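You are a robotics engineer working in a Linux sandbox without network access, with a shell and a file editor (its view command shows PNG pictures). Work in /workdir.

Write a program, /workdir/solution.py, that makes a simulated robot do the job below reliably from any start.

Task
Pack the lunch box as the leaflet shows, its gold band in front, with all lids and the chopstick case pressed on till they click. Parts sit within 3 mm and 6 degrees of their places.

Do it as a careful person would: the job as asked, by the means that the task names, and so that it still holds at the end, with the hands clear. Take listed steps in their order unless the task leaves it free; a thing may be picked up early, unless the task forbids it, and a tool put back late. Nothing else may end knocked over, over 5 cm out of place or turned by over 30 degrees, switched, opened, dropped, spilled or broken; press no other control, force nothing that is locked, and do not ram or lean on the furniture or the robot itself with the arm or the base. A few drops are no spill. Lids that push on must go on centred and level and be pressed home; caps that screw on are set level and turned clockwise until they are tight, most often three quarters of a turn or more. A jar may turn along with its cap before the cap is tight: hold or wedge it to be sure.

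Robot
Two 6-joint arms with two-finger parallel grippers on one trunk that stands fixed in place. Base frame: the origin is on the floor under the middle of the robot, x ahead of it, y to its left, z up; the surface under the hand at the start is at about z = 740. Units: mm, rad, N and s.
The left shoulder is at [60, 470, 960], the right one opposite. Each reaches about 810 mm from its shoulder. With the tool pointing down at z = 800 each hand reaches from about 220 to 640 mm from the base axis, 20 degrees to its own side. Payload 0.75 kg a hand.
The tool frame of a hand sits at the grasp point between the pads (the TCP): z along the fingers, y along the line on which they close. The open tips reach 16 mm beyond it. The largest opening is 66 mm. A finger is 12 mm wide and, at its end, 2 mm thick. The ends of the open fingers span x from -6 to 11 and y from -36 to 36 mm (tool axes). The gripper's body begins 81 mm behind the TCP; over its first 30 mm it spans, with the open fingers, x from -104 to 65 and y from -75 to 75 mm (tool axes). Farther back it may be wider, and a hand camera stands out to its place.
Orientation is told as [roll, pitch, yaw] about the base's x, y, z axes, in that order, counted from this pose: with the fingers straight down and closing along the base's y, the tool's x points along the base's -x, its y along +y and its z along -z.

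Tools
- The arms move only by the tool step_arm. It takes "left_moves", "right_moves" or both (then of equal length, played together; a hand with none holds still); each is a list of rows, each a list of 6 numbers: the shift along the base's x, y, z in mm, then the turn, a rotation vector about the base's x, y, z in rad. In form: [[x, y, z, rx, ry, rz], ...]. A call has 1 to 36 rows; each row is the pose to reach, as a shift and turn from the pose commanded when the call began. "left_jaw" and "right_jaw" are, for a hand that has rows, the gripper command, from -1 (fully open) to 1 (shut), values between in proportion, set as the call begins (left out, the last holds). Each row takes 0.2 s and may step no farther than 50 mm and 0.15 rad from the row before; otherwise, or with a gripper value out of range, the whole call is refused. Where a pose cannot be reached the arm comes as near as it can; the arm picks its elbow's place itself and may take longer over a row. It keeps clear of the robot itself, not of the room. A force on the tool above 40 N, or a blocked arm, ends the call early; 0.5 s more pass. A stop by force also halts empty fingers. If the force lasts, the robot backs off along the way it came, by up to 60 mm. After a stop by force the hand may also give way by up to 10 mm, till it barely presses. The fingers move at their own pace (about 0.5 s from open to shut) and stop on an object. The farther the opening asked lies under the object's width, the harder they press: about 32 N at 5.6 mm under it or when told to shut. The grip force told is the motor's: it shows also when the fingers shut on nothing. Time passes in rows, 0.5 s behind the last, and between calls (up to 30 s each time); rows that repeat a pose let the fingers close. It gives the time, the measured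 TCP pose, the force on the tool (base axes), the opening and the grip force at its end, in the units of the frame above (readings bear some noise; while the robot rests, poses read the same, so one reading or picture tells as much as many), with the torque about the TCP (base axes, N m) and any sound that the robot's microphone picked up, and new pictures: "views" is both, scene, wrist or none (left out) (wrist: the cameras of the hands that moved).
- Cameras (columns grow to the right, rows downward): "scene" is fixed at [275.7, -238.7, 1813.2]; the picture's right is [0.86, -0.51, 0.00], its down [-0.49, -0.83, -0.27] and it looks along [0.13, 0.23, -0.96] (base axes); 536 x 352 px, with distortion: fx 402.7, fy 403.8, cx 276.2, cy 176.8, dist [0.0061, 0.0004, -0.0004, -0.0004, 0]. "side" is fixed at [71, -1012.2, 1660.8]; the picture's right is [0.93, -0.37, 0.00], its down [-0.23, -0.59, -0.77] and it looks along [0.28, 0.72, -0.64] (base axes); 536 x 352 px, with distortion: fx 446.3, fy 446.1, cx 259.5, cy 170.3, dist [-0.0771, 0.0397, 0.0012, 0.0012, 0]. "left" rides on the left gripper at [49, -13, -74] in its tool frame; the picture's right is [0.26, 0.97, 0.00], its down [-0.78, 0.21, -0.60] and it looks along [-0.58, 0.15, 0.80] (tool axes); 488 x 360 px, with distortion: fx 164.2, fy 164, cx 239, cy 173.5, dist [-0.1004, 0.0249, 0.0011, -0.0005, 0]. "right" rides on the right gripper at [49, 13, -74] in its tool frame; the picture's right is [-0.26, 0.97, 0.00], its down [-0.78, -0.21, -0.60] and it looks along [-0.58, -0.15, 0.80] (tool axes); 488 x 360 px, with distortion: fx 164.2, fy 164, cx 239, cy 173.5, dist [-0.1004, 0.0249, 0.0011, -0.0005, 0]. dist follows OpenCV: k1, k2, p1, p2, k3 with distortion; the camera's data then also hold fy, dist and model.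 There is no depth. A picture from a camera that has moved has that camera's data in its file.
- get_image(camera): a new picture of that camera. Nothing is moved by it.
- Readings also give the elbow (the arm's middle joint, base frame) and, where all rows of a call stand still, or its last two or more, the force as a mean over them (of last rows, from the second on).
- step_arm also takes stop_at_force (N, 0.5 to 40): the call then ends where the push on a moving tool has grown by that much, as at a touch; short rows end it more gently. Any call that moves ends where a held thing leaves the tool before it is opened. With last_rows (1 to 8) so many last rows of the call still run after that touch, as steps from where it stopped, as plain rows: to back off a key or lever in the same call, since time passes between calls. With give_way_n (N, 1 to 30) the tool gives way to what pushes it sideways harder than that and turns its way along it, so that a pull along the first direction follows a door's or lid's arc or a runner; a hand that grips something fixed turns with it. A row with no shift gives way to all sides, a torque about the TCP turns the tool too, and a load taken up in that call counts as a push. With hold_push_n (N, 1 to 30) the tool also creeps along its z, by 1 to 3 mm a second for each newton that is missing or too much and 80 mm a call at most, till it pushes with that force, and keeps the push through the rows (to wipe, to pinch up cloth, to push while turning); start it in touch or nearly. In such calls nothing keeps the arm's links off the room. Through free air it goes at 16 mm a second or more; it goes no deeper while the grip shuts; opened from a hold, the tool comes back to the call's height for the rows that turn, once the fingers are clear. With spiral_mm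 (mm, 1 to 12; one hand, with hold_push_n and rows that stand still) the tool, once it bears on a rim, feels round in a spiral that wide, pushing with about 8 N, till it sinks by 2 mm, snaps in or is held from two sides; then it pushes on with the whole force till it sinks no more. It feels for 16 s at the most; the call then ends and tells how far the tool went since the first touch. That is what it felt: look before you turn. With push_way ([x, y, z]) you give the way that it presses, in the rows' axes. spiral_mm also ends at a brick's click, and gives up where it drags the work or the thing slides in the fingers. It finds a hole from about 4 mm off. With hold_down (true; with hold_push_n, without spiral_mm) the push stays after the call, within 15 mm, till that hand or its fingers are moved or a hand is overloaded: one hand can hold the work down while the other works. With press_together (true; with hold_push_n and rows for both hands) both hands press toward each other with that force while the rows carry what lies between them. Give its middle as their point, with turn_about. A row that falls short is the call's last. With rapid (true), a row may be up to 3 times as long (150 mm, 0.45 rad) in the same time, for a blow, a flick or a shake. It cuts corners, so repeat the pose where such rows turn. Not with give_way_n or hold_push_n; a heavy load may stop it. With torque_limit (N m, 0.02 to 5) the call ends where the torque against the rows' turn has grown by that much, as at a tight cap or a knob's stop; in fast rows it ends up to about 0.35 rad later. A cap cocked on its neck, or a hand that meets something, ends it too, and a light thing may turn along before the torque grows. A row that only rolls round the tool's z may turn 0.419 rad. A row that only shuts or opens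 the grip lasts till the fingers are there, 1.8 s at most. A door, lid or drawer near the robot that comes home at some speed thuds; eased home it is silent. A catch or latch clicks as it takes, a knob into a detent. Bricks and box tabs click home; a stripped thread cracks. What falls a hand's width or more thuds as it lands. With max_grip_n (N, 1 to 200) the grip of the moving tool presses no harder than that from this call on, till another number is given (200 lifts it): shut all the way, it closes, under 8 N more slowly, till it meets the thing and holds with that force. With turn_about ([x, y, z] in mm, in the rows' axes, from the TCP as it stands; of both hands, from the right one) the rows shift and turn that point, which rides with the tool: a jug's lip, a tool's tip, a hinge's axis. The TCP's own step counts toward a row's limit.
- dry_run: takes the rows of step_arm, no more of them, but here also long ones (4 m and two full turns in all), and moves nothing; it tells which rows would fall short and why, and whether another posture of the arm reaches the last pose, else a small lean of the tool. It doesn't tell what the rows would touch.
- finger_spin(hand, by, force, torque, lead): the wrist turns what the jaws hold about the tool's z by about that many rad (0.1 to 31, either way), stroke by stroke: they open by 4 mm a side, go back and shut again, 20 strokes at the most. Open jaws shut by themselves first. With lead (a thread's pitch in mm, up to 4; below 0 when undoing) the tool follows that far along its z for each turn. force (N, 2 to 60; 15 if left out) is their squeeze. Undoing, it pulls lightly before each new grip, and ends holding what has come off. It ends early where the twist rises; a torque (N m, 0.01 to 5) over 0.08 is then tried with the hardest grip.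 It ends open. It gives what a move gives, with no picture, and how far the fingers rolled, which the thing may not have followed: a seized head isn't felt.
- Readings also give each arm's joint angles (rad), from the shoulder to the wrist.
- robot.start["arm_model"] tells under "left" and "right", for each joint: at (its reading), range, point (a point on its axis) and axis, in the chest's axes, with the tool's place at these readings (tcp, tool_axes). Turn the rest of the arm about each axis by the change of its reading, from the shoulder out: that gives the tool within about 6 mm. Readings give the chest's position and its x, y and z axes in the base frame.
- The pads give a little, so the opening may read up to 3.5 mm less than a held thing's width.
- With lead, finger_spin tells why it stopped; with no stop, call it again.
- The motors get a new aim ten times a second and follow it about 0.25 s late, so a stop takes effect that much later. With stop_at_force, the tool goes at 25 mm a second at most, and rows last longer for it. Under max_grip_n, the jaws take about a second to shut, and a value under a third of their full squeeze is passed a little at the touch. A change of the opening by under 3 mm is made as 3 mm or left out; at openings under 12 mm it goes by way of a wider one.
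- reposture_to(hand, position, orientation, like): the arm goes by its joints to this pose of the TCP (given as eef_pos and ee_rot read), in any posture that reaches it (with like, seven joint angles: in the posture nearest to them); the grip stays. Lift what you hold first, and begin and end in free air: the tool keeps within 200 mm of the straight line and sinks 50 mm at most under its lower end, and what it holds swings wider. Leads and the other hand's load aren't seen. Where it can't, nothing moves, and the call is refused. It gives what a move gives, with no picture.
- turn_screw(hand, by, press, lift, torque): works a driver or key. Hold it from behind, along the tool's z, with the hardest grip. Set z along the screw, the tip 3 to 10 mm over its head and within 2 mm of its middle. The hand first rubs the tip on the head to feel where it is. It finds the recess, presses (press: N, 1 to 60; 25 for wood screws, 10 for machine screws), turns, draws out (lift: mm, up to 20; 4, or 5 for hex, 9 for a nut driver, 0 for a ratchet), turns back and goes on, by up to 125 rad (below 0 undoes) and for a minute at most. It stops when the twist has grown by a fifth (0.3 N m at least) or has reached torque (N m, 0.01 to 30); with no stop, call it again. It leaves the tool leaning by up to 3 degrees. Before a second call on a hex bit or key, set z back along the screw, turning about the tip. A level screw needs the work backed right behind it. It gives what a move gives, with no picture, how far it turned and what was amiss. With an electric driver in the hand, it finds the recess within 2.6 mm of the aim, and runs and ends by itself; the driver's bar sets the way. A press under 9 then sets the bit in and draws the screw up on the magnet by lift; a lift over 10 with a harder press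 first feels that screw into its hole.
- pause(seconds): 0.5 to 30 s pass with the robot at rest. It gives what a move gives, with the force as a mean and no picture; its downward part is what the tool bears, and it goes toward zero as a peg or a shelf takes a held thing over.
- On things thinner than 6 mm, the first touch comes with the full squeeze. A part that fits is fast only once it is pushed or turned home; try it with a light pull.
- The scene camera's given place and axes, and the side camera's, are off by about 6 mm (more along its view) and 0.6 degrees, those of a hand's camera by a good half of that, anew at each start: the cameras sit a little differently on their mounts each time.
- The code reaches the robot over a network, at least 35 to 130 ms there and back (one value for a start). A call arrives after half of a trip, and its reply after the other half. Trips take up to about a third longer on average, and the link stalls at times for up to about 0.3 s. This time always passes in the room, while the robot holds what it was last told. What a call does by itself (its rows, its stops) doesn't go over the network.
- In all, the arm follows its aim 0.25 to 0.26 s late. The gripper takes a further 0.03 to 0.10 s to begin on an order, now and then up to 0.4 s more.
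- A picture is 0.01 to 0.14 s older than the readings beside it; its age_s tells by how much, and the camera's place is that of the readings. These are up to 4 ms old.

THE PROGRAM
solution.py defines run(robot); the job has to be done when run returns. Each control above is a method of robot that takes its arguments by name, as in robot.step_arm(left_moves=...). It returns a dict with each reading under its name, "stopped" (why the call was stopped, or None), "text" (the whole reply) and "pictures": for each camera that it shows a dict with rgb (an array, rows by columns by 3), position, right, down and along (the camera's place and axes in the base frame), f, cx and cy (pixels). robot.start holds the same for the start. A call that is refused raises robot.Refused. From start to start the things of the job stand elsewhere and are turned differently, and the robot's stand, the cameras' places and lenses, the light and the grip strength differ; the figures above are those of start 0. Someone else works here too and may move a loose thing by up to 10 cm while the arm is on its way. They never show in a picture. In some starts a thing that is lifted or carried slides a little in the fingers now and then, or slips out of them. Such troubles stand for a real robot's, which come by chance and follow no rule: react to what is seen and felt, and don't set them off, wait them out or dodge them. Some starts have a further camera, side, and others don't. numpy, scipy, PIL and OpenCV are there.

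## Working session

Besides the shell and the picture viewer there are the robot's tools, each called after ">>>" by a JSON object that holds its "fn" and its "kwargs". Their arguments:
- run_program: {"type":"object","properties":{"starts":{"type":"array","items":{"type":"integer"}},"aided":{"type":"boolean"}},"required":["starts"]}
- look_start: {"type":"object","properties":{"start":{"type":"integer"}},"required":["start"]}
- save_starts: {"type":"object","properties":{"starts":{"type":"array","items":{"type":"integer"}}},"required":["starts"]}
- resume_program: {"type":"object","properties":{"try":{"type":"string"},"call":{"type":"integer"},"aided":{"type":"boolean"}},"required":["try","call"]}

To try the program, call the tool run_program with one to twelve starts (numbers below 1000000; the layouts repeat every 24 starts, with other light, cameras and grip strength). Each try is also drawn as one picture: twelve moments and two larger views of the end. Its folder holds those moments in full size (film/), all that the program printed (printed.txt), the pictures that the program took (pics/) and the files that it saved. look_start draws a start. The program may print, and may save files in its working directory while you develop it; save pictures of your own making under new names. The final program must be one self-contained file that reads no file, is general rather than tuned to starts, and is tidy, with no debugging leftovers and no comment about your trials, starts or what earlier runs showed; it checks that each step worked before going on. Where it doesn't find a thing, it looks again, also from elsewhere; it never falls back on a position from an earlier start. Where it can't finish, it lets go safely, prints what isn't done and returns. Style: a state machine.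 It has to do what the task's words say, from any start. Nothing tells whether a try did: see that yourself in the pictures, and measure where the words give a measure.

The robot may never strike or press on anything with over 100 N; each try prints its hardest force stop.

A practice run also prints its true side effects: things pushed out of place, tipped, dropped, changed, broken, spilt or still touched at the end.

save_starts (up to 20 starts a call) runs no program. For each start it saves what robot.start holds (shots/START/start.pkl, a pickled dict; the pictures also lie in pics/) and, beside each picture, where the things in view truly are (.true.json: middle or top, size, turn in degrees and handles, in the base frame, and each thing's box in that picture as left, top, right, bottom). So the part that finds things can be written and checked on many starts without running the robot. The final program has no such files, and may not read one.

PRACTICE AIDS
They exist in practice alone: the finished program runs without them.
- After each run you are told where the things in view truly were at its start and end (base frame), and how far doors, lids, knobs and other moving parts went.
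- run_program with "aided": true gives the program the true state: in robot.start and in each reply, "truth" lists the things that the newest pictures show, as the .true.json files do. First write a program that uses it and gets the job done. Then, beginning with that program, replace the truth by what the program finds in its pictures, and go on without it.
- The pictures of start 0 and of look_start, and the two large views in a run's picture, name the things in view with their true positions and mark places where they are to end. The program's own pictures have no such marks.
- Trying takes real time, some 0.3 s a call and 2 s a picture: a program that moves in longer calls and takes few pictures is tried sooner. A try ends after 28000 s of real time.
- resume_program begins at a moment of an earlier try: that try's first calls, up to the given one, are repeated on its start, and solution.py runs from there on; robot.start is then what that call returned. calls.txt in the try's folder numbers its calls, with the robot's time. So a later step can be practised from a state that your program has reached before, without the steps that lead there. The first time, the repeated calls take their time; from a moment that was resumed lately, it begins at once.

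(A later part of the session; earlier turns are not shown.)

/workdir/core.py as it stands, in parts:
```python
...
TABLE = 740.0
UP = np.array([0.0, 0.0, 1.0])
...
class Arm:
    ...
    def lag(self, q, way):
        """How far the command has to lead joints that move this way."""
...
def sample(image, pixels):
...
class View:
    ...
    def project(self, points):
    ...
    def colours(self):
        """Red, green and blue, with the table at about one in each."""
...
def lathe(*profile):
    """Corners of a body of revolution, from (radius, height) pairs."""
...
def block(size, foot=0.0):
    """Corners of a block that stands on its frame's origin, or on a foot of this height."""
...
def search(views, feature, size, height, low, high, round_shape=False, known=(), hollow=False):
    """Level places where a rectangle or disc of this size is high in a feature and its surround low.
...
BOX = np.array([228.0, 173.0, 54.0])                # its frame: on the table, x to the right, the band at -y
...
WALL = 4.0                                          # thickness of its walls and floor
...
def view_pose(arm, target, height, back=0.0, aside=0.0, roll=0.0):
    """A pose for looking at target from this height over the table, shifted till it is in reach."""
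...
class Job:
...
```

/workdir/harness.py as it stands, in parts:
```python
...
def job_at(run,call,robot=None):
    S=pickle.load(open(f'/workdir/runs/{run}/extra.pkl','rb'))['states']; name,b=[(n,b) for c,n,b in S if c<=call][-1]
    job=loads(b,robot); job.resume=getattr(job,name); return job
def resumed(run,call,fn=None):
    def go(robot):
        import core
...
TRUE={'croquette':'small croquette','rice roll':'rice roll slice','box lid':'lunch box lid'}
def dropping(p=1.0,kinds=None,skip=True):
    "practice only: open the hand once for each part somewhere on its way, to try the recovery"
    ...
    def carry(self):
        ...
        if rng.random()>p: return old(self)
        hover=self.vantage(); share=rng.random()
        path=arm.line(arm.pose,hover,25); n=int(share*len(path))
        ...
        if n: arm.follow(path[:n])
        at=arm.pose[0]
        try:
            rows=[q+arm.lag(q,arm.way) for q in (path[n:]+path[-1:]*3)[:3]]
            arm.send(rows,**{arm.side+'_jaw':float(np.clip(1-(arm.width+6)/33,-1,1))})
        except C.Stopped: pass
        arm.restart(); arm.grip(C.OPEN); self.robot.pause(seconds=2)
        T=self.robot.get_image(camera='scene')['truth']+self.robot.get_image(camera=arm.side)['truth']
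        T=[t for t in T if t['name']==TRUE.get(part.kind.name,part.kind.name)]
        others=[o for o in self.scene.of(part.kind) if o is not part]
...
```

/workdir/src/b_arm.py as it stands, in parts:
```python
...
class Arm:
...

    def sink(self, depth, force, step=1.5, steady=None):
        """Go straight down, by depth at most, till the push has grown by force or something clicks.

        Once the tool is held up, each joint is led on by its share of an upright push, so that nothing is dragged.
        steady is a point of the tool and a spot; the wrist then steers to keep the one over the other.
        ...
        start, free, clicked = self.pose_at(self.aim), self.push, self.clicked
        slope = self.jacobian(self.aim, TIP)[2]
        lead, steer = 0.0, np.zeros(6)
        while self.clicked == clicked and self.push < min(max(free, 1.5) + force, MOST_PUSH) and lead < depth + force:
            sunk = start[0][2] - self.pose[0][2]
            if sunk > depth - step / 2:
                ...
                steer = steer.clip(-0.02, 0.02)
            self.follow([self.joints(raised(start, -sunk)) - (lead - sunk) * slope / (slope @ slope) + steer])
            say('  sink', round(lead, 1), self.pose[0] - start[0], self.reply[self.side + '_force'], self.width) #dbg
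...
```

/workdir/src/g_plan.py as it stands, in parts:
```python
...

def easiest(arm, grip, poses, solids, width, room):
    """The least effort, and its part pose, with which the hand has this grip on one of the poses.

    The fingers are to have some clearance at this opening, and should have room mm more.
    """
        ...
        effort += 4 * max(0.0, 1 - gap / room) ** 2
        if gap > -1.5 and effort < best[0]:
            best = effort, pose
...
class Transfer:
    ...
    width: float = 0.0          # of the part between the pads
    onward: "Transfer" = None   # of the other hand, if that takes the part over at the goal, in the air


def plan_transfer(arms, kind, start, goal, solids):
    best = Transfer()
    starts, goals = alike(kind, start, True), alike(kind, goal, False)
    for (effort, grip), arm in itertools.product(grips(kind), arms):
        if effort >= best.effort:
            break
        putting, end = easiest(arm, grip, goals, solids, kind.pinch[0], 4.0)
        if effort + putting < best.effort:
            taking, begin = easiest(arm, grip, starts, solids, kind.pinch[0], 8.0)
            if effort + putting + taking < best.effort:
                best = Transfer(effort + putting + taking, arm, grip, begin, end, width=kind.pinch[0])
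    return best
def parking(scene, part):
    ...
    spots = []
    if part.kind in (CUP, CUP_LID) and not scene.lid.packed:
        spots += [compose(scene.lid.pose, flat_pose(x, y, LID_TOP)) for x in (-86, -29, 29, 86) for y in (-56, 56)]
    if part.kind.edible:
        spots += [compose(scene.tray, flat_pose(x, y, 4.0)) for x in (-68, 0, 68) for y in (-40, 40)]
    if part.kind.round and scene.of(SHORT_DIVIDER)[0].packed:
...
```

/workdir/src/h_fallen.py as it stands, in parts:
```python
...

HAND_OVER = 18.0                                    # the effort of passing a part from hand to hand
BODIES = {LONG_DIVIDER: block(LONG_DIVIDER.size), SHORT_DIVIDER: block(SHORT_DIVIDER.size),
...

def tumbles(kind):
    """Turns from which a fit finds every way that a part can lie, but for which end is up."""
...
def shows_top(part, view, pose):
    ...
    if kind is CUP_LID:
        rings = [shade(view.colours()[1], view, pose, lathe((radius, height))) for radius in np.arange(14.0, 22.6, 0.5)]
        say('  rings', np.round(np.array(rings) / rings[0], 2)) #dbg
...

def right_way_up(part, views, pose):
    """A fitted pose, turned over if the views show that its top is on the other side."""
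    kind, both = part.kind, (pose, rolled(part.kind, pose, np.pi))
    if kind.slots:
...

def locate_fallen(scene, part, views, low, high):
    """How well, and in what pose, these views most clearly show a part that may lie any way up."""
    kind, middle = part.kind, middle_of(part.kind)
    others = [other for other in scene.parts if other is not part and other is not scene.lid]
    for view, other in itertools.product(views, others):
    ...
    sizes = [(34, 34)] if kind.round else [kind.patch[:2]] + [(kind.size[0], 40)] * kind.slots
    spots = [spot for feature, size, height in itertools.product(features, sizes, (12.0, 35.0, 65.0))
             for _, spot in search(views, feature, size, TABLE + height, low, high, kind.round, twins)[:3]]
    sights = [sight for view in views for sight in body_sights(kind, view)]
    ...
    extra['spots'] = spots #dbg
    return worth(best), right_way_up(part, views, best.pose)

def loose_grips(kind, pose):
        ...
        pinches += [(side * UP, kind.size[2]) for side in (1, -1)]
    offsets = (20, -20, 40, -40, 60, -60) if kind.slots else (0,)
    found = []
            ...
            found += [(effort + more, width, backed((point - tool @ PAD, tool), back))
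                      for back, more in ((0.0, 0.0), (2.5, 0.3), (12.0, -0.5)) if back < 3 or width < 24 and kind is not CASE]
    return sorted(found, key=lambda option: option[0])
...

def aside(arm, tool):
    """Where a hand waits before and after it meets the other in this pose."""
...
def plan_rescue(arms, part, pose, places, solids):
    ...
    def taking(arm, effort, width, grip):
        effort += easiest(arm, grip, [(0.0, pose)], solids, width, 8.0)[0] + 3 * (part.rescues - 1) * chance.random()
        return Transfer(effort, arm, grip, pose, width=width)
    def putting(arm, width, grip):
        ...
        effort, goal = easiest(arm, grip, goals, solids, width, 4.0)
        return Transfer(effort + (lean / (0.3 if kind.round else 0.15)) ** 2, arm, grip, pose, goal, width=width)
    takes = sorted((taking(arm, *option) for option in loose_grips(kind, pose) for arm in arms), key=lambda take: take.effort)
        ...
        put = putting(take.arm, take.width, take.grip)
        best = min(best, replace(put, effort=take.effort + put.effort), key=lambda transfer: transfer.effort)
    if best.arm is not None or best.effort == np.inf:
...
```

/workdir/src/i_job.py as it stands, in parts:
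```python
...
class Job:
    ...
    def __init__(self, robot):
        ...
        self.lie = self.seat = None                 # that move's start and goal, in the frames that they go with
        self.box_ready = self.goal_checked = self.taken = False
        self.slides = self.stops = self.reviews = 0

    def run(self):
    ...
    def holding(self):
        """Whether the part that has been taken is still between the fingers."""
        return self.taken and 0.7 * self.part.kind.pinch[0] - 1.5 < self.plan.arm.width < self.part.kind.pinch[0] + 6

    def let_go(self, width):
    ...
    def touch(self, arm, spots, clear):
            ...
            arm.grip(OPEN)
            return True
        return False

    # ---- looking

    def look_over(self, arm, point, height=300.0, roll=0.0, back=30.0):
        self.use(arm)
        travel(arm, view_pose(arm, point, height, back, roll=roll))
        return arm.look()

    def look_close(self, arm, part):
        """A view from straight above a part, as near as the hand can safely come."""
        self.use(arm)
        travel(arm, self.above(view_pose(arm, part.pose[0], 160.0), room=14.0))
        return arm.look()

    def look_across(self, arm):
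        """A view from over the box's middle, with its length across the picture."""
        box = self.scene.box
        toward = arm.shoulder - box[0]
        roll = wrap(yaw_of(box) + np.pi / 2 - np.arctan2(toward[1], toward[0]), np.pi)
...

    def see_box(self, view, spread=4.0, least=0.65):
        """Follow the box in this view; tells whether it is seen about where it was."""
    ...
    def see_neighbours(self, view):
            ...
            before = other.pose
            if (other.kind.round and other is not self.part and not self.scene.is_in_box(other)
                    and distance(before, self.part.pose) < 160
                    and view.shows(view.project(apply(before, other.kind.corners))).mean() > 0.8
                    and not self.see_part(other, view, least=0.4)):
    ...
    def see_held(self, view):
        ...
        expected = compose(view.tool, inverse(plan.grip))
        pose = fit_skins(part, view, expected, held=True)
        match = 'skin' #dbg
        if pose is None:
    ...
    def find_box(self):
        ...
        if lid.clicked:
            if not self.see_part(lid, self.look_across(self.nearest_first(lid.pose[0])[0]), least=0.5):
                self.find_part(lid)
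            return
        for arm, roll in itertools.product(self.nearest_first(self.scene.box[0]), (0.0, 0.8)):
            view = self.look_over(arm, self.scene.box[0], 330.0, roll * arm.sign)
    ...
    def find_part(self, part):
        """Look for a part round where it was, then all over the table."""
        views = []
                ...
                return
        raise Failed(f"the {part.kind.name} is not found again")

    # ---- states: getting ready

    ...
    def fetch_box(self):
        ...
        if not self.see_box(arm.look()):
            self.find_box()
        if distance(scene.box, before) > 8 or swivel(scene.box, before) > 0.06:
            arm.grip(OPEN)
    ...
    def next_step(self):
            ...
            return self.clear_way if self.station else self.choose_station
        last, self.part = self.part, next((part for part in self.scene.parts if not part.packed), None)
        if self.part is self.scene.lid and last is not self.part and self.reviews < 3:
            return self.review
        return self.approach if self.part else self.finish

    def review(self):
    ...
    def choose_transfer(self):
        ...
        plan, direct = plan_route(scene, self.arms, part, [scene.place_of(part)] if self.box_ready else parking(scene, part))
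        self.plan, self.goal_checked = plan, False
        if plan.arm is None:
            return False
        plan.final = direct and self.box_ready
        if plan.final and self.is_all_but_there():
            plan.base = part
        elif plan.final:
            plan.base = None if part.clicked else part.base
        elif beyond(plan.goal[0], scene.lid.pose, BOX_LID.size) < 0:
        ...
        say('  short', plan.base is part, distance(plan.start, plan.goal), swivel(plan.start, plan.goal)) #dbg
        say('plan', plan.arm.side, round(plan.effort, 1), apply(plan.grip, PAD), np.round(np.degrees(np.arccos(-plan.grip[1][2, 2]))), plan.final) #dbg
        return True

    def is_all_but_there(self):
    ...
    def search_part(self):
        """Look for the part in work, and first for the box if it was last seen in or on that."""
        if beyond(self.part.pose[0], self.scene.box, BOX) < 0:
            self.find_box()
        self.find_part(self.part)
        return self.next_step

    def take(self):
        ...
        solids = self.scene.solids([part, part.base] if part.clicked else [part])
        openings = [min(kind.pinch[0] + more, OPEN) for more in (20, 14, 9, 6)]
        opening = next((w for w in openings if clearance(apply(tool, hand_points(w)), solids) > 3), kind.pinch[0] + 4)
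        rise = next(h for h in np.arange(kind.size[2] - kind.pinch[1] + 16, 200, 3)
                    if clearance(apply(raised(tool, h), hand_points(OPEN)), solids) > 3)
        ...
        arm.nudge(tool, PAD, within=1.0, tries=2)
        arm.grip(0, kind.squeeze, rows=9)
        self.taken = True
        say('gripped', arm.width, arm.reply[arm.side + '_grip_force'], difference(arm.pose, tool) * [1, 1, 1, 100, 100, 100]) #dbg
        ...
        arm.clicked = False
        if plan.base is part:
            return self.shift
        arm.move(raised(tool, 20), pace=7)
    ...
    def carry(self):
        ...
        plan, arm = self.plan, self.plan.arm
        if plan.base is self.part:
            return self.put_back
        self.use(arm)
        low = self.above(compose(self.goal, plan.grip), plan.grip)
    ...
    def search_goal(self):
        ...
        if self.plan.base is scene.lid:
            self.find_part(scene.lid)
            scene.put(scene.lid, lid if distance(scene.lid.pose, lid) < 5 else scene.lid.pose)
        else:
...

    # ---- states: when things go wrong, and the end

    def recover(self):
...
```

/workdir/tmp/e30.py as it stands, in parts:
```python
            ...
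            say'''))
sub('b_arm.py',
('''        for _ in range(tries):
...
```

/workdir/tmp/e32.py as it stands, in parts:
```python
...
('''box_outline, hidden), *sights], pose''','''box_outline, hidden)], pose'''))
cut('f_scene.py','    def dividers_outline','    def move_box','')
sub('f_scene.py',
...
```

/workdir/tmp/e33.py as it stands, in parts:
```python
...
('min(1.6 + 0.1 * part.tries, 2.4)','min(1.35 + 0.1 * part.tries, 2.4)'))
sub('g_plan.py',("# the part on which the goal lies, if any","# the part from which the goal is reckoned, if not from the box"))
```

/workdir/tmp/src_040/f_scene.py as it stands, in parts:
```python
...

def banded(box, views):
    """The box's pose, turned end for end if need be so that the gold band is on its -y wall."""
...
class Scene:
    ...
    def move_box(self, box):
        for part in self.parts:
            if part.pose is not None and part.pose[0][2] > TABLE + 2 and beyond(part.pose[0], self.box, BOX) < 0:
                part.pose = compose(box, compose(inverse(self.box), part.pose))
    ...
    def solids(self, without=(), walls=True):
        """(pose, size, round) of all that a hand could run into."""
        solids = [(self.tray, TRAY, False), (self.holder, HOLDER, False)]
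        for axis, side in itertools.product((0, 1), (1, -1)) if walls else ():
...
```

```bash
cd /workdir; cp -r src tmp/src_041; cd tmp; cat > e1.py <<'E'
from ed import *
# --- perception and planning fixes
cut('h_fallen.py',"        rings = [shade(view.colours()[1]","\n\ndef right_way_up",'''        groove = cv2.morphologyEx(np.log(view.colours()[1] + 0.02), cv2.MORPH_BLACKHAT,
                                  cv2.getStructuringElement(cv2.MORPH_ELLIPSE, (9, 9)))
        rings = [sample(groove, view.project(apply(pose, lathe((radius, height))))) for radius in np.arange(17.0, 21.1, 0.5)]
        say('  groove', np.median(np.max(rings, 0))) #dbg
        return np.median(np.max(rings, 0)) < 0.065
    return not part.skins or any(
        fit_skin(kind, skin, view, pose, False)[0] > max(fit_skin(kind, skin[::-1].copy(), view, pose, False)[0], 0.6)
        for skin in part.skins)
''')
sub('h_fallen.py',
 ("(20, -20, 40, -40, 60, -60) if kind.slots","(20, -20, 40, -40, 60, -60, 75, -75) if kind.slots"),
 ("((0.0, 0.0), (2.5, 0.3), (12.0, -0.5)) if back < 3 or width < 24 and kind is not CASE]","((0.0, 0.0), (2.5, 0.3), (6.0, 1.0), (12.0, -0.5))\n                      if back < 7 or width < 24 and kind is not CASE]"),
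 ("solids, width, 8.0)[0] + 3 *","solids, width, 8.0, -4.5)[0] + 3 *"),
 ("return Transfer(effort + (lean / (0.3 if kind.round else 0.15)) ** 2, arm, grip, pose, goal, width=width)",
  "return Transfer(effort + (lean / (0.3 if kind.round else 0.15)) ** 2, arm, grip, goal, goal, width=width)"),
 ("replace(put, effort=take.effort + put.effort)","replace(put, effort=take.effort + put.effort, start=pose)"),
 ("    return worth(best), right_way_up(part, views, best.pose)",
  "    pose = right_way_up(part, views, best.pose)\n    return worth(best), raised(pose, max(TABLE - apply(pose, BODIES[kind])[:, 2].min(), 0.0))"),
 ('def aside(arm, tool):','def hub_pose(arm):\n    """Where a hand has room to turn its wrist over, with a long part in it."""\n    return np.array([330.0, 250.0 * arm.sign, 980.0]), hand_turn(np.pi)\n\n\ndef aside(arm, tool):'),
 ('HAND_OVER = 18.0 ','ALL_ROUND = np.array([(245, 30, 0), (155, 0, 0), (155, 110, 0), (155, 30, 110), (155, -70, 0), (155, 30, -110)], float)\nHAND_OVER = 18.0 '))
sub('g_plan.py',
 ("def easiest(arm, grip, poses, solids, width, room):","def easiest(arm, grip, poses, solids, width, room, least=-1.5):"),
 ("The fingers are to have some clearance at this opening, and should have room mm more.","At this opening the fingers should have room mm of clearance, and must have least."),
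 ("if gap > -1.5 and effort","if gap > least and effort"),
 ("takes the part over at the goal, in the air\n",'''takes the part over at the goal, in the air

    @property
    def holds(self):
        """Whether the fingers stand as wide apart as the part would keep them."""
        return 0.7 * self.width - 1.5 < self.arm.width < self.width + 6


def opening_for(tool, width, solids):
    """The widest opening round a part of this width at which a hand in this pose keeps clear of the solids."""
    least = min(clearance(apply(tool, hand_points(width)), solids) - 0.5, 3.0)
    openings = [min(width + more, OPEN) for more in (20, 14, 9, 6)]
    return next((wide for wide in openings if clearance(apply(tool, hand_points(wide)), solids) > least), width + 4)
'''),
 ("    if part.kind in (CUP, CUP_LID) and not scene.lid.packed:","    if (part.kind in (CUP, CUP_LID) or part.astray is not None) and not scene.lid.packed:"),
 ("    if part.kind.edible:\n        spots +=","    if part.kind.edible or part.astray is not None:\n        spots +="))
cut('f_scene.py',"        solids = [(self.tray, TRAY, False), (self.holder","        for part in self.parts:\n            if part is self.lid and",
'''        solids = [(self.tray, TRAY[:2] + (4.0,), False), (self.holder, HOLDER, False)] + sides(self.tray, TRAY, 3.0)
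        if walls:
            solids += sides(self.box, BOX, WALL)
            solids += [(pose, RIBS, False) for pose, _, _ in sides(self.box, BOX - 4, WALL)]
''')
sub('f_scene.py',("def banded(box, views):",'''def sides(pose, size, thickness):
    """(pose, size, round) of the four walls of an open block."""
    walls = []
    for axis, side in itertools.product((0, 1), (1, -1)):
        wall, middle = np.array(size), np.zeros(3)
        wall[axis], middle[axis] = thickness, side * (size[axis] - thickness) / 2
        walls.append((compose(pose, flat_pose(*middle)), wall, False))
    return walls


def banded(box, views):'''))
# --- arm: sink along any way
sub('b_arm.py',
 ("def sink(self, depth, force, step=1.5, steady=None):","def sink(self, depth, force, step=1.5, steady=None, way=-UP):"),
 ('"""Go straight down, by depth','"""Go down this way, by depth'),
 ("slope = self.jacobian(self.aim, TIP)[2]","slope = way @ self.jacobian(self.aim, TIP)[:3]"),
 ("sunk = start[0][2] - self.pose[0][2]","sunk = (self.pose[0] - start[0]) @ way"),
 ("self.joints(raised(start, -sunk)) - (lead - sunk) * slope","self.joints((start[0] + sunk * way, start[1])) + (lead - sunk) * slope"),
 ("by its share of an upright push","by its share of a straight push"))
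# --- job
J='i_job.py'
sub(J,
 ("        return self.taken and 0.7 * self.part.kind.pinch[0] - 1.5 < self.plan.arm.width < self.part.kind.pinch[0] + 6\n",
 '''        return self.taken and self.plan.holds

    def close_on(self, plan, pose, force):
        """Shut a plan's hand on the part that has this pose, and note where the pads have it; tells whether they do."""
        arm, closing = plan.arm, plan.grip[1][:, 1]
        arm.grip(0, force, rows=9)
        say('gripped', arm.width, arm.reply[arm.side + '_grip_force'], difference(arm.pose, compose(pose, plan.grip)) * [1, 1, 1, 100, 100, 100]) #dbg
        off = apply(inverse(pose), apply(arm.pose, PAD)) - apply(plan.grip, PAD)
        plan.grip = plan.grip[0] + off - (off @ closing) * closing, plan.grip[1]
        arm.clicked = False
        return plan.holds
'''),
 ('''    def see_box(self, view, spread=4.0''','''    def look_round(self, point, scale):
        """Views of a point from all round, at this many times the nearest distance."""
        arm, views = self.nearest_first(point)[0], []
        self.use(arm)
        for height, back, across in scale * ALL_ROUND:
            pose = view_pose(arm, point, point[2] - TABLE + height, back, across)
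            travel(arm, max(pose, self.above(pose, room=30.0), key=lambda pose: pose[0][2]))
            views.append(arm.look())
        return views

    def see_box(self, view, spread=4.0'''),
 ("            if (other.kind.round and other is not self.part and not self.scene.is_in_box(other)\n                    and distance(before, self.part.pose) < 160\n",
  "            if (other.kind.round and other is not self.part and not self.scene.is_in_box(other)\n                    and other.astray is None and distance(before, self.part.pose) < 160\n"),
 ("        pose = fit_skins(part, view, expected, held=True)\n",
  '''        if part.astray is None:
            pose = fit_skins(part, view, expected, held=True)
        else:
            pose = refit_body(kind, view, expected, 3.0, 0.12)
'''),
 ('''            if not self.see_part(lid, self.look_across(self.nearest_first(lid.pose[0])[0]), least=0.5):
                self.find_part(lid)
            return
''','''            if self.see_part(lid, self.look_across(self.nearest_first(lid.pose[0])[0]), least=0.5) or self.find_part(lid):
                return
            raise Failed("the shut box is not found again")
'''),
 ('"""Look for a part round where it was, then all over the table."""','"""Look for a part round where it was, then all over the table; tells whether it stands anywhere."""'),
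 ('''                return
        raise Failed(f"the {part.kind.name} is not found again")
''','''                return True
        part.astray = part.pose[0]
        return False

    def find_fallen(self, part):
        """The pose of a part that may lie any way up: round where it went astray, or else anywhere on the table."""
        kind = part.kind
        for spot in (part.astray[:2],) + SURVEY["left"] + SURVEY["right"]:
            views = self.look_round(np.r_[spot, TABLE + 15], 1.5)
            worth, pose = locate_fallen(self.scene, part, views, np.array(spot), 220.0)
            say('fallen?', round(worth, 2), pose and (pose[0], pose[1][:, 2])) #dbg
            if worth > 0.35:
                middle = apply(pose, middle_of(kind))
                views = self.look_round(middle, 1.0 if kind.round else 1.5)
                worth, pose = locate_fallen(self.scene, part, views, middle[:2], max(kind.patch[:2]) / 2 + 45)
                say('FALLEN', kind.name, round(worth, 2), pose and (pose[0], round(np.degrees(np.arccos(pose[1][2, 2]))))) #dbg
                if worth > 0.45:
                    return pose
        raise Failed(f"the {kind.name} is not found again")
'''),
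 ('''        self.plan, self.goal_checked = plan, False
        if plan.arm is None:
            return False
        plan.final = direct and self.box_ready
''','''        if plan.arm is not None:
            self.adopt(plan, direct and self.box_ready)
        return plan.arm is not None

    def adopt(self, plan, final):
        """Make this the move of the part in work, tied to what it starts from and to what it ends on."""
        part, scene = self.part, self.scene
        self.plan, self.goal_checked, plan.final = plan, False, final
'''),
 ("plan.final) #dbg\n        return True\n","plan.final) #dbg\n"),
 ("        if plan.final and self.is_all_but_there():","        if final and part.astray is None and self.is_all_but_there():"),
 ("        elif plan.final:\n            plan.base = None if","        elif final:\n            plan.base = None if"),
 ("        part = self.part\n        part.tries += 1\n","        part = self.part\n        if part.astray is not None:\n            return self.search_fallen\n        part.tries += 1\n"),
 ('''        """Look for the part in work, and first for the box if it was last seen in or on that."""
        if beyond(self.part.pose[0], self.scene.box, BOX) < 0:
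            self.find_box()
        self.find_part(self.part)
        return self.next_step
''','''        """Look for the part in work, and first for the box if it was last seen in or on that."""
        part = self.part
        if part.astray is None and part is not self.scene.lid and beyond(part.pose[0], self.scene.box, BOX) < 0:
            self.find_box()
        return self.next_step if part.astray is None and self.find_part(part) else self.search_fallen
'''),
 ('''        openings = [min(kind.pinch[0] + more, OPEN) for more in (20, 14, 9, 6)]
        opening = next((w for w in openings if clearance(apply(tool, hand_points(w)), solids) > 3), kind.pinch[0] + 4)
''','''        opening = opening_for(tool, plan.width, solids)
'''),
 ('''        if plan.base is self.part:
            return self.put_back
''','''        if plan.onward:
            return self.hand_over
        if plan.base is self.part:
            return self.put_back
'''),
 ('''            self.find_part(scene.lid)
            scene.put(scene.lid, lid if''','''            if not self.find_part(scene.lid):
                raise Failed("the box lid is not found again")
            scene.put(scene.lid, lid if'''),
 ('''            self.taken = False
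            part.pose = flat_pose(*arm.pose[0][:2], TABLE, yaw_of(compose(arm.pose, inverse(self.plan.grip))))
''','''            self.taken, part.astray = False, None if part.clicked else arm.pose[0]
'''),
 ("        self.find_box()\n        return self.search_part if part else","        if part is not self.scene.lid:\n            self.find_box()\n        return self.search_part if part else"),
 ("    # ---- states: when things go wrong, and the end\n",'''    # ---- states: a part that has fallen

    def search_fallen(self):
        """Find a part that has gone astray.  If it stands, it is packed as ever; else plan how to set it right."""
        part, scene = self.part, self.scene
        pose, home = self.find_fallen(part), part.pose
        ground = scene.ground(part, pose[0])
        if pose[1][2, 2] > 0.995 and abs(pose[0][2] - ground) < 4:
            part.pose, part.astray = flat_pose(*pose[0][:2], ground, yaw_of(pose)), None
            view = self.look_close(self.arm, part) if part.kind.round else self.look_over(self.arm, pose[0], 230.0)
            if self.see_part(part, view) and self.choose_transfer():
                return self.next_step
        part.pose, part.astray, part.rescues = home, pose[0], part.rescues + 1
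        places = parking(scene, part) + [home] if part.kind.round else [scene.place_of(part)]
        plan = plan_rescue(self.arms, part, pose, places, scene.solids([part]))
        if plan.arm is None or part.rescues > 6:
            raise Failed(f"the {part.kind.name} has fallen, and no hand can set it right")
        self.adopt(plan, not part.kind.round)
        return self.pick_up

    def pick_up(self):
        """Take the part in work as it lies, feeling the way down along the fingers."""
        part, plan, arm = self.part, self.plan, self.plan.arm
        solids, tool = self.scene.solids([part]), compose(plan.start, plan.grip)
        opening, top = opening_for(tool, plan.width, solids), apply(plan.start, BODIES[part.kind])[:, 2].max()
        hands = ((way, apply(backed(tool, way), hand_points(OPEN))) for way in np.arange(20.0, 300.0, 3.0))
        way = next(way for way, hand in hands if hand[:, 2].min() > top + 4 and clearance(hand, solids) > 3)
        self.use(arm)
        travel(arm, raised(backed(tool, way), 30), 930.0)
        arm.settle(backed(tool, way), within=2.0)
        pose = refit_body(part.kind, arm.look(), plan.start, 2.5, 0.03)
        tool = compose(pose, plan.grip)
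        arm.grip(opening)
        arm.settle(backed(tool, way), within=1.2)
        for short, step in ((8.0, 4.0), (-0.7, 1.5)):
            arm.sink((tool[0] - arm.pose[0]) @ tool[1][:, 2] - short, 7.0, step, way=tool[1][:, 2])
            arm.nudge(tool, PAD, within=1.0, tries=2, axes=tool[1])
        arm.move(arm.pose)
        self.taken = length(tool[0] - arm.pose[0]) < 9 and self.close_on(plan, pose, part.kind.squeeze)
        if not self.taken:
            arm.grip(opening)
            arm.move(backed(tool, way), pace=8)
            arm.grip(OPEN)
            return self.search_fallen
        arm.move(raised(tool, 20), pace=7)
        arm.move(raised(tool, max(self.above(tool, plan.grip)[0][2] - tool[0][2], 25.0)), pace=15)
        part.astray = (plan.onward or plan).goal[0] if part.kind.round else None
        return self.carry

    def hand_over(self):
        """Pass the held part to the other hand in the air; however that ends, both hands come back pointing down."""
        give, take = self.plan, self.plan.onward
        try:
            for hand in (give, take):
                travel(hand.arm, hub_pose(hand.arm), 930.0, pace=25)
            for hand in (give, take):
                hand.arm.swing(aside(hand.arm, compose(give.goal, hand.grip)))
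            passed = self.meet(give, take)
        finally:
            for arm in sorted(self.arms, key=lambda arm: arm.shut):
                if arm.pose[1][2, 2] > -0.99:
                    arm.move(backed(arm.pose, 60), pace=10)
                    arm.move(aside(arm, backed(arm.pose, -60)), pace=15)
            for arm in self.arms:
                arm.swing(hub_pose(arm))
        if not passed:
            return self.recover
        self.arm = take.arm
        self.adopt(take, give.final)
        return self.carry

    def meet(self, give, take):
        """The one hand holds the part out, the other measures it and takes it; tells whether that worked."""
        kind, giver, taker = self.part.kind, give.arm, take.arm
        giver.reach(compose(give.goal, give.grip), PAD)
        pose = compose(giver.pose, inverse(give.grip))
        for way, across, turned in ((70.0, 5.0, 0.15), (35.0, 2.0, 0.06)):
            taker.reach(backed(compose(pose, take.grip), way), PAD)
            pose = refit_body(kind, taker.look(), pose, across, turned)
        taker.grip(min(take.width + 20, OPEN))
        taker.reach(compose(pose, take.grip), PAD)
        if not self.close_on(take, pose, max(kind.squeeze, 5.0)):
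            taker.grip(OPEN)
            return False
        giver.grip(min(give.width + 20, OPEN), rows=4)
        return True

    # ---- states: when things go wrong, and the end
'''))
cut(J,"        arm.grip(0, kind.squeeze, rows=9)\n        self.taken = True","        if plan.base is part:\n            return self.shift",
'''        self.taken = self.close_on(plan, self.start, kind.squeeze)
        if not self.taken:
            self.let_go(opening)
            return self.search_part
''')
sub('h_fallen.py',("def tumbles(kind):",'''def refit_body(kind, view, pose, across, turned):
    """A part's pose as this view corrects it, if it clearly shows the part about there."""
    fit = fit_body(kind, body_sights(kind, view), pose, across, turned, (16, 10, 6, 4, 3))
    say('  refit', difference(fit.pose, pose) * [1, 1, 1, 57, 57, 57], round(fit.support, 2), fit.count) #dbg
    return fit.pose if fit.support > 0.45 and fit.count >= 12 else pose


def tumbles(kind):'''),
("def locate_fallen(scene, part, views, low, high):","def locate_fallen(scene, part, views, spot, span):"),
('a part that may lie any way up."""\n    kind, middle = part.kind, middle_of(part.kind)\n','a part that lies any way up, within span of a spot."""\n    kind, middle, low, high = part.kind, middle_of(part.kind), spot - span, spot + span\n'),
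("spots = [spot for feature, size, height","spots = [found for feature, size, height"),("for _, spot in search(","for _, found in search("))
E
python e1.py; sh ../src/build.sh; cd /workdir; python -c "import core"; grep -n "^BOX\b\|^BOX,\|WALL =\|WORK_LOW" src/*.py | head -5; grep -n "FAILED\|STOPPED" runs/041_start202/dbg.txt runs/041_start203/dbg.txt; grep -n "STATE" runs/041_start202/dbg.txt | tail -8
```

```text
src/d_box.py:3:BOX = np.array([228.0, 173.0, 54.0])                # its frame: on the table, x to the right, the band at -y
src/d_box.py:6:WALL = 4.0                                          # thickness of its walls and floor
src/d_box.py:7:WORK_LOW, WORK_HIGH = np.array([130.0, -640.0]), np.array([820.0, 520.0])
src/d_box.py:28:def search_box(view, low=WORK_LOW + [100, 150], high=WORK_HIGH):
src/f_scene.py:119:    def locate(self, part, views, low=WORK_LOW, high=WORK_HIGH):
runs/041_start202/dbg.txt:880:[1063 1779s] STOPPED stopped in row 12 (right hand): the held thing left the tool; the commanded pose is now the measured one
runs/041_start202/dbg.txt:1047:[1152 1952s] FAILED the box lid is not found again
runs/041_start203/dbg.txt:258:[402 697s] STOPPED stopped in row 6 (left hand): the held thing left the tool; the commanded pose is now the measured one
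runs/041_start203/dbg.txt:393:[554 936s] STOPPED stopped in row 6 (left hand): the held thing left the tool; the commanded pose is now the measured one
runs/041_start203/dbg.txt:435:[603 1026s] STOPPED stopped in row 4 (left hand): the force on the tool passed its limit at 40 N (the readings are from after the stop); the commanded pose is now the measured one
runs/041_start203/dbg.txt:680:[745 1250s] STOPPED stopped in row 5 (left hand): the held thing left the tool; the commanded pose is now the measured one
873:[1051 1759s] STATE take box lid
879:[1062 1775s] STATE carry box lid
881:[1063 1779s] STATE recover box lid
883:[1069 1786s] STATE search_part box lid
907:[1081 1805s] STATE next_step box lid
908:[1081 1805s] STATE approach box lid
912:[1084 1810s] STATE search_part box lid
1048:[1152 1952s] STATE finish box lid
```

```bash
cd /workdir; python - <<'E'
s=open('harness.py').read()
s=s.replace("job=loads(b,robot); job.resume=getattr(job,name); return job","job=loads(b,robot); job.resume=getattr(job,name)\n    if job.plan is not None and job.part is not None and not job.plan.width: job.plan.width=job.part.kind.pinch[0]\n    return job")
open('harness.py','w').write(s)
E
sh tmp/rs.sh 041_start202 1063; cat solution.py
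```

```text
import sys; sys.path.insert(0,'/workdir')
import core, harness
run=harness.resumed('041_start202',1063)
```

>>> {"fn": "resume_program", "kwargs": {"try": "041_start202", "call": 1063, "aided": true}}

```text
start 202: the program ran to its end; ended at 2005 s after 155 calls; force stops 0; side effects: none; picture: runs/042_start202/film.png
truly, at the start (base frame, mm): lunch box middle [423.0, -122.0, 767.0], turned -90.0 degrees; long divider middle [552.0, 129.0, 767.0], turned -102.0 degrees; short divider middle [505.0, 139.0, 767.0], turned -102.0 degrees; small croquette middle [309.0, 222.0, 757.0], turned -86.0 degrees; small croquette middle [389.0, 228.0, 757.0], turned -86.0 degrees; chicken bite middle [315.0, 153.0, 760.0], turned -86.0 degrees; chicken bite middle [395.0, 159.0, 760.0], turned -86.0 degrees; rice roll slice middle [320.0, 86.0, 755.0], turned -86.0 degrees; rice roll slice middle [400.0, 92.0, 755.0], turned -86.0 degrees; kimchi cup middle [267.0, -6.0, 754.0], turned -3.0 degrees; kimchi cup middle [249.0, -112.0, 754.0], turned -117.0 degrees; cup lid middle [255.0, -197.0, 745.0], turned -112.0 degrees; cup lid middle [279.0, -276.0, 745.0], turned -109.0 degrees; lunch box lid middle [481.0, -387.0, 757.0], turned -97.0 degrees; chopstick case middle [298.0, -422.0, 749.0], turned -58.0 degrees; steel food tray middle [355.0, 157.0, 745.0], turned -86.0 degrees
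truly, at the end (base frame, mm): lunch box middle [298.0, -85.0, 767.0], turned -92.0 degrees; long divider middle [299.0, -85.0, 767.0], turned -92.0 degrees; short divider middle [299.0, -86.0, 767.0], turned -2.0 degrees; small croquette middle [343.0, -5.0, 757.0], turned -91.0 degrees; small croquette middle [341.0, -56.0, 757.0], turned -92.0 degrees; chicken bite middle [338.0, -168.0, 760.0], turned -92.0 degrees; chicken bite middle [340.0, -117.0, 760.0], turned -92.0 degrees; rice roll slice middle [257.0, -53.0, 755.0], turned -93.0 degrees; rice roll slice middle [260.0, -3.0, 755.0], turned -92.0 degrees; kimchi cup middle [253.0, -166.0, 758.0], turned 87.0 degrees; kimchi cup middle [255.0, -115.0, 758.0], turned -13.0 degrees; cup lid middle [255.0, -115.0, 771.0], turned -10.0 degrees; cup lid middle [253.0, -166.0, 771.0], turned -14.0 degrees; lunch box lid middle [298.0, -85.0, 804.0], turned -92.0 degrees; chopstick case middle [298.0, -85.0, 824.0], turned 88.0 degrees; pizza box lid flap middle [408.0, -580.0, 741.0], turned to 0.0 degrees (shut 90.0, open 0.0)
truly, parts that move: pizza box lid flap turns from 90 (shut) to 0 (open) degrees: 0 at the start, 0 to 0 on the way, 0 at the end
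```

```bash
cd /workdir; grep -v "sink\|nudge" runs/042_start202/dbg.txt | cut -c1-190 | head -50; cat runs/042_start202/printed.txt
```

```text
[1063 0s] STATE recover box lid
[1066 1783s] STATE search_part box lid
[1066 1783s] STATE search_fallen box lid
[1084 1807s] fallen? 0.93 (array([ 385. , -235.8,  777.1]), array([ 0.1, -0.2,  1. ]))
[1102 1834s] FALLEN box lid 0.87 (array([ 385.2, -236.1,  776.5]), 15)
[1102 1834s]   short False 176.87997374151115 0.08347319226393424
[1102 1834s] plan right 1.4 [ 0.   0.  23.5] 4.0 True
[1102 1834s] STATE pick_up box lid
[1106 1846s]   refit [-1.1  1.6 -0.4  0.5  0.4  0.3] 0.92 67
[1122 1865s] gripped 27.5 31.3 [-0.1  0.3 -1.8  0.3 -0.1 -0.3]
[1124 1869s] STATE carry box lid
[1128 1875s]   fits [(0.86, 38), (0.86, 38)]
[1128 1875s] held [-0.9 -0.   0.9 -0.   0.5 -0. ] (0.86, 38) 27.5
[1128 1875s] box right [ 1.3 -0.6  0.  -0. ] 0.5 30 42.9
[1132 1880s]   fits [(0.89, 39), (0.89, 39)]
[1132 1880s] held [-0.   0.  -0.1 -0.   0.1 -0. ] (0.89, 39) 27.5
[1132 1880s] box right [ 0.2 -0.   0.   0. ] 0.45 25 0.0
[1134 1885s] over [-0.1 -0.7 -1.   0.1 -0.4  0.2]
[1134 1885s] STATE set_on box lid
[1143 1894s] down [-0.1  0.7  2.1 -0.1 -0.1  0.2] 1.6
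[1156 1907s] KEY heard snap
[1156 1907s] pressed [-0.4  0.4 -0.1 -0.6 -0.4  0.2] 20.4
[1157 1908s] STATE release box lid
[1161 1915s] STATE inspect box lid
[1163 1916s] part box lid right [-0.6 -0.1 -0.3 -0.7] 0.92 67
[1163 1916s] PLACED box lid [0. 0. 0.] 180.0 True None
[1163 1916s] STATE next_step box lid
[1163 1916s] STATE approach chopstick case
[1163 1916s]   short False 337.38889064026586 2.551412380252616
[1163 1916s] plan right 1.4 [ 0.  0. 14.] 0.0 True
[1166 1922s] part chopstick case right [ 0.2 -0.9 -0.2 -0.2] 1.0 163
[1169 1928s] part chopstick case right [-0.3 -0.4 -0.4  0.1] 0.99 154
[1169 1928s] STATE take chopstick case
[1172 1932s] part chopstick case right [ 0.4 -0.8 -0.4 -0.1] 1.0 132
[1178 1944s] gripped 16.7 31.8 [-0.8  0.4  0.1  0.   0.3 -0.1]
[1180 1948s] STATE carry chopstick case
[1184 1958s]   fits [(0.99, 74), (1.0, 76)]
[1184 1958s] held [ 0.5 -0.4  0.4  0.   0.1 -0.2] (0.99, 74) 16.7
[1184 1958s] part box lid right [-0.3 -0.2 -0.  -0.2] 1.0 67
[1188 1964s]   fits [(0.99, 74), (0.99, 74)]
[1188 1964s] held [ 0.9 -0.2  0.9  0.  -0.6 -0.1] (0.99, 74) 16.7
[1188 1964s] part box lid right [ 0.5  0.1  0.  -0.2] 0.89 16
[1190 1969s] over [-0.4  0.1  0.1 -0.3  0.2 -0.3]
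[1190 1969s] STATE set_on chopstick case
[1202 1981s] down [-0.3  0.3  3.6 -0.5 -1.2  0.4] 12.8
[1208 1987s] KEY heard snap
[1208 1987s] pressed [-0.8 -0.1  2.5 -0.8 -1.7  0.2] 21.0
[1209 1988s] STATE release chopstick case
[1213 1995s] STATE inspect chopstick case
[1216 2000s] part box lid right [-1.1 -1.  -0.2 -0.3] 0.95 57
```

View /workdir/runs/042_start202/film.png

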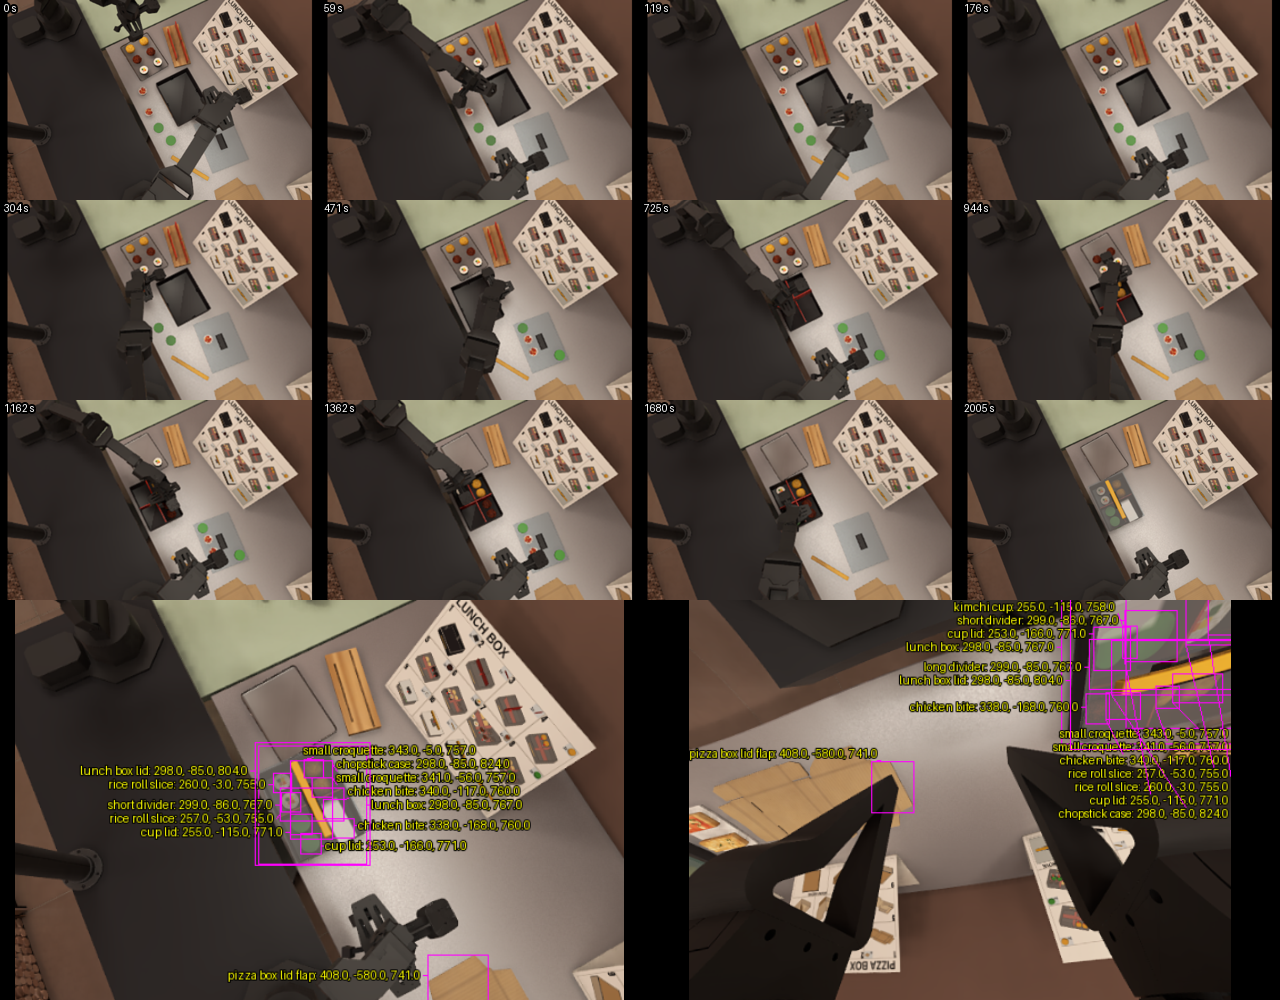

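```bash
cd /workdir; python - <<'E'
s=open('harness.py').read()
s=s.replace("hover=self.vantage(); share=rng.random()","hover=self.above(C.compose(self.goal,plan.grip),plan.grip,lift); share=rng.random()")
s=s.replace("def dropping(p=1.0,kinds=None,skip=True):","def dropping(p=1.0,kinds=None,skip=True,lift=10.0):")
s+='''
def drill(only,p=1.0,lift=10.0):
    "practice only: pack just these parts (by index), dropping each once"
    def f(job):
        import core as C
        dropping(p,None,False,lift)
        for i,part in enumerate(job.scene.parts):
            if i not in only and not part.packed: part.packed=True; part.flaw='skipped'
        job.reviews=3; job.resume=job.next_step; C.Job.run(job)
    return f
'''
open('harness.py','w').write(s)
E
cat > tmp/show.sh <<'E'
#!/bin/sh
grep -E "DROP|FALLEN|fallen\?|STATE (pick|hand|recover|try|search|put|finish)|STOP|FAILED|Trace|Error|refit|gripped|PLACED|plan |meeting|groove|KEY" /workdir/runs/$1*/dbg.txt | grep -v "heard snap" | cut -c1-${2:-170} | sed 's/array//g; s/np.float64//g'
E
sh tmp/rs.sh 036_start100 245 "harness.drill([0,1])"
```

```text
(no output)
```

>>> {"fn": "resume_program", "kwargs": {"try": "036_start100", "call": 245, "aided": true}}

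```text
start 100: the program ran to its end; ended at 919 s after 270 calls; force stops 0; side effects: none; picture: runs/043_start100/film.png
truly, at the start (base frame, mm): lunch box middle [497.0, -27.0, 767.0], turned -84.0 degrees; long divider middle [623.0, 255.0, 767.0], turned -94.0 degrees; short divider middle [575.0, 258.0, 767.0], turned -94.0 degrees; small croquette middle [346.0, 319.0, 757.0], turned -87.0 degrees; small croquette middle [426.0, 323.0, 757.0], turned -87.0 degrees; chicken bite middle [350.0, 250.0, 760.0], turned -87.0 degrees; chicken bite middle [430.0, 254.0, 760.0], turned -87.0 degrees; rice roll slice middle [354.0, 183.0, 755.0], turned -87.0 degrees; rice roll slice middle [434.0, 187.0, 755.0], turned -87.0 degrees; kimchi cup middle [320.0, 85.0, 754.0], turned -48.0 degrees; kimchi cup middle [298.0, -277.0, 754.0], turned 59.0 degrees; cup lid middle [317.0, -51.0, 745.0], turned 74.0 degrees; cup lid middle [315.0, -195.0, 745.0], turned -100.0 degrees; lunch box lid middle [514.0, -308.0, 757.0], turned -97.0 degrees; chopstick case middle [370.0, -336.0, 749.0], turned -86.0 degrees; steel food tray middle [390.0, 253.0, 745.0], turned -87.0 degrees
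truly, at the end (base frame, mm): lunch box middle [322.0, 12.0, 767.0], turned -91.0 degrees; long divider middle [322.0, 12.0, 767.0], turned -91.0 degrees; short divider middle [321.0, 12.0, 767.0], turned -1.0 degrees; small croquette middle [346.0, 319.0, 757.0], turned -87.0 degrees; small croquette middle [426.0, 323.0, 757.0], turned -87.0 degrees; chicken bite middle [350.0, 250.0, 760.0], turned -87.0 degrees; chicken bite middle [430.0, 254.0, 760.0], turned -87.0 degrees; rice roll slice middle [354.0, 183.0, 755.0], turned -87.0 degrees; rice roll slice middle [434.0, 187.0, 755.0], turned -87.0 degrees; kimchi cup middle [460.0, -269.0, 765.0], turned -77.0 degrees; kimchi cup middle [298.0, -277.0, 754.0], turned 59.0 degrees; cup lid middle [448.0, -385.0, 756.0], turned 25.0 degrees; cup lid middle [315.0, -195.0, 745.0], turned -100.0 degrees; lunch box lid middle [514.0, -308.0, 757.0], turned -97.0 degrees; chopstick case middle [370.0, -336.0, 749.0], turned -86.0 degrees; steel food tray middle [390.0, 253.0, 745.0], turned -87.0 degrees
truly, parts that move: pizza box left lid wing turns from 90 (shut) to 0 (open) degrees: 0 at the start, 0 to 0 on the way, 0 at the end; pizza box lid flap turns from 90 (shut) to 0 (open) degrees: 0 at the start, 0 to 0 on the way, 0 at the end
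Not done: the croquette skipped.
Not done: the croquette skipped.
Not done: the chicken bite skipped.
Not done: the chicken bite skipped.
Not done: the rice roll skipped.
Not done: the rice roll skipped.
Not done: the kimchi cup skipped.
Not done: the kimchi cup skipped.
Not done: the cup lid skipped.
Not done: the cup lid skipped.
Not done: the box lid skipped.
Not done: the chopstick case skipped.
```

```bash
cd /workdir; sh tmp/show.sh 043
```

```text
[245 0s] plan left 4.6 [20.  0. 35.] 5.0 True
[260 512s] gripped 2.2 33.1 [ 0.1  0.7  0.9 -0.4  0.3  0.1]
[269 525s] DROP long divider 0.5 [473.3 148.4 850.9] box 63 -> ([474.0, 126.0, 772.0], -93.0, 5, 64)
[269 525s] STATE recover long divider
[275 533s] STATE search_part long divider
[275 533s] STATE search_fallen long divider
[293 556s] fallen? 0.9 (([474.7, 126.5, 749.7]), ([-0. , -0.1,  1. ]))
[311 589s] FALLEN long divider 0.94 (([474.9, 126.1, 749.2]), 5)
[311 589s] plan left 0.9 [21.  0. 35.] 5.0 True
[311 589s] STATE pick_up long divider
[315 607s]   refit [-0.8  0.2 -0.1  0.6  0.1  0.1] 0.96 71
[333 630s] gripped 2.2 32.7 [-1.6  0.5 -2.6 -0.2  1.2 -0.4]
[380 701s] PLACED long divider [ 0.8 -0.1  0. ] 179.8 False None
[380 701s] plan left 1.6 [20.  0. 35.] 0.0 True
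[397 730s] gripped 2.2 33.6 [ 0.  -0.1 -2.8 -0.   0.2  0.1]
[406 741s] DROP short divider 0.07 [560.2 259.1 848.3] box 147 -> ([559.0, 243.0, 777.0], -89.0, 0, 146)
[406 741s] STATE recover short divider
[412 749s] STATE search_part short divider
[412 749s] STATE search_fallen short divider
[430 774s] fallen? 0.93 (([560.2, 242.1, 753.7]), ([-0.,  0.,  1.]))
[448 806s] FALLEN short divider 0.94 (([560.1, 241.9, 754.2]), 1)
[448 806s] plan left 1.0 [20.  0. 35.] 0.0 True
[448 806s] STATE pick_up short divider
[452 823s]   refit [ 0.  -1.1 -0.6 -0.1 -0.1  0. ] 0.97 66
[466 843s] gripped 2.2 32.7 [ 0.3  0.5  0.5 -0.1  0.5 -0.5]
[513 913s] PLACED short divider [-0.8  0.4  0. ] 179.8 False None
[513 913s] STATE finish 
```

```bash
cd /workdir; python - <<'E'
s=open('harness.py').read()
s=s.replace("skip=True,lift=10.0):","skip=True,lift=10.0,tip=0.0):")
s=s.replace("""        at=arm.pose[0]
        try:
            rows=[q+arm.lag(q,arm.way) for q in (path[n:]+path[-1:]*3)[:3]]
""","""        back=None
        if tip:
            back=C.raised(arm.pose,30); arm.move(back)
            for _ in range(200):
                a=rng.uniform(0,2*np.pi); R=C.turn(tip*rng.uniform(.7,1)*np.array([np.cos(a),np.sin(a),0]))@arm.pose[1]
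                g=self.above((arm.pose[0],R),plan.grip,lift)
                if min(arm.margin(arm.pose_at(q),2.5) for q in arm.line(back,g,15))>5: arm.move(C.raised(g,10),g,pace=15); path=[arm.aim]; n=0; break
        at=arm.pose[0]
        try:
            rows=[q+arm.lag(q,arm.way) for q in (path[n:]+path[-1:]*3)[:3]]
""")
s=s.replace("""self.robot.pause(seconds=2)
        T=self""","""self.robot.pause(seconds=2)
        if back: arm.move(C.raised(arm.pose,30),back,pace=15)
        T=self""")
s=s.replace("def drill(only,p=1.0,lift=10.0):","def drill(only,p=1.0,lift=10.0,tip=0.0):").replace("dropping(p,None,False,lift)","dropping(p,None,False,lift,tip)")
s=s.replace("if i not in only and not part.packed: part.packed=True; part.flaw='skipped'","if i not in only and not part.packed: part.packed=True")
open('harness.py','w').write(s)
E
sh tmp/rs.sh 036_start100 245 "harness.drill([0,1],tip=1.0)"
```

```text
(no output)
```

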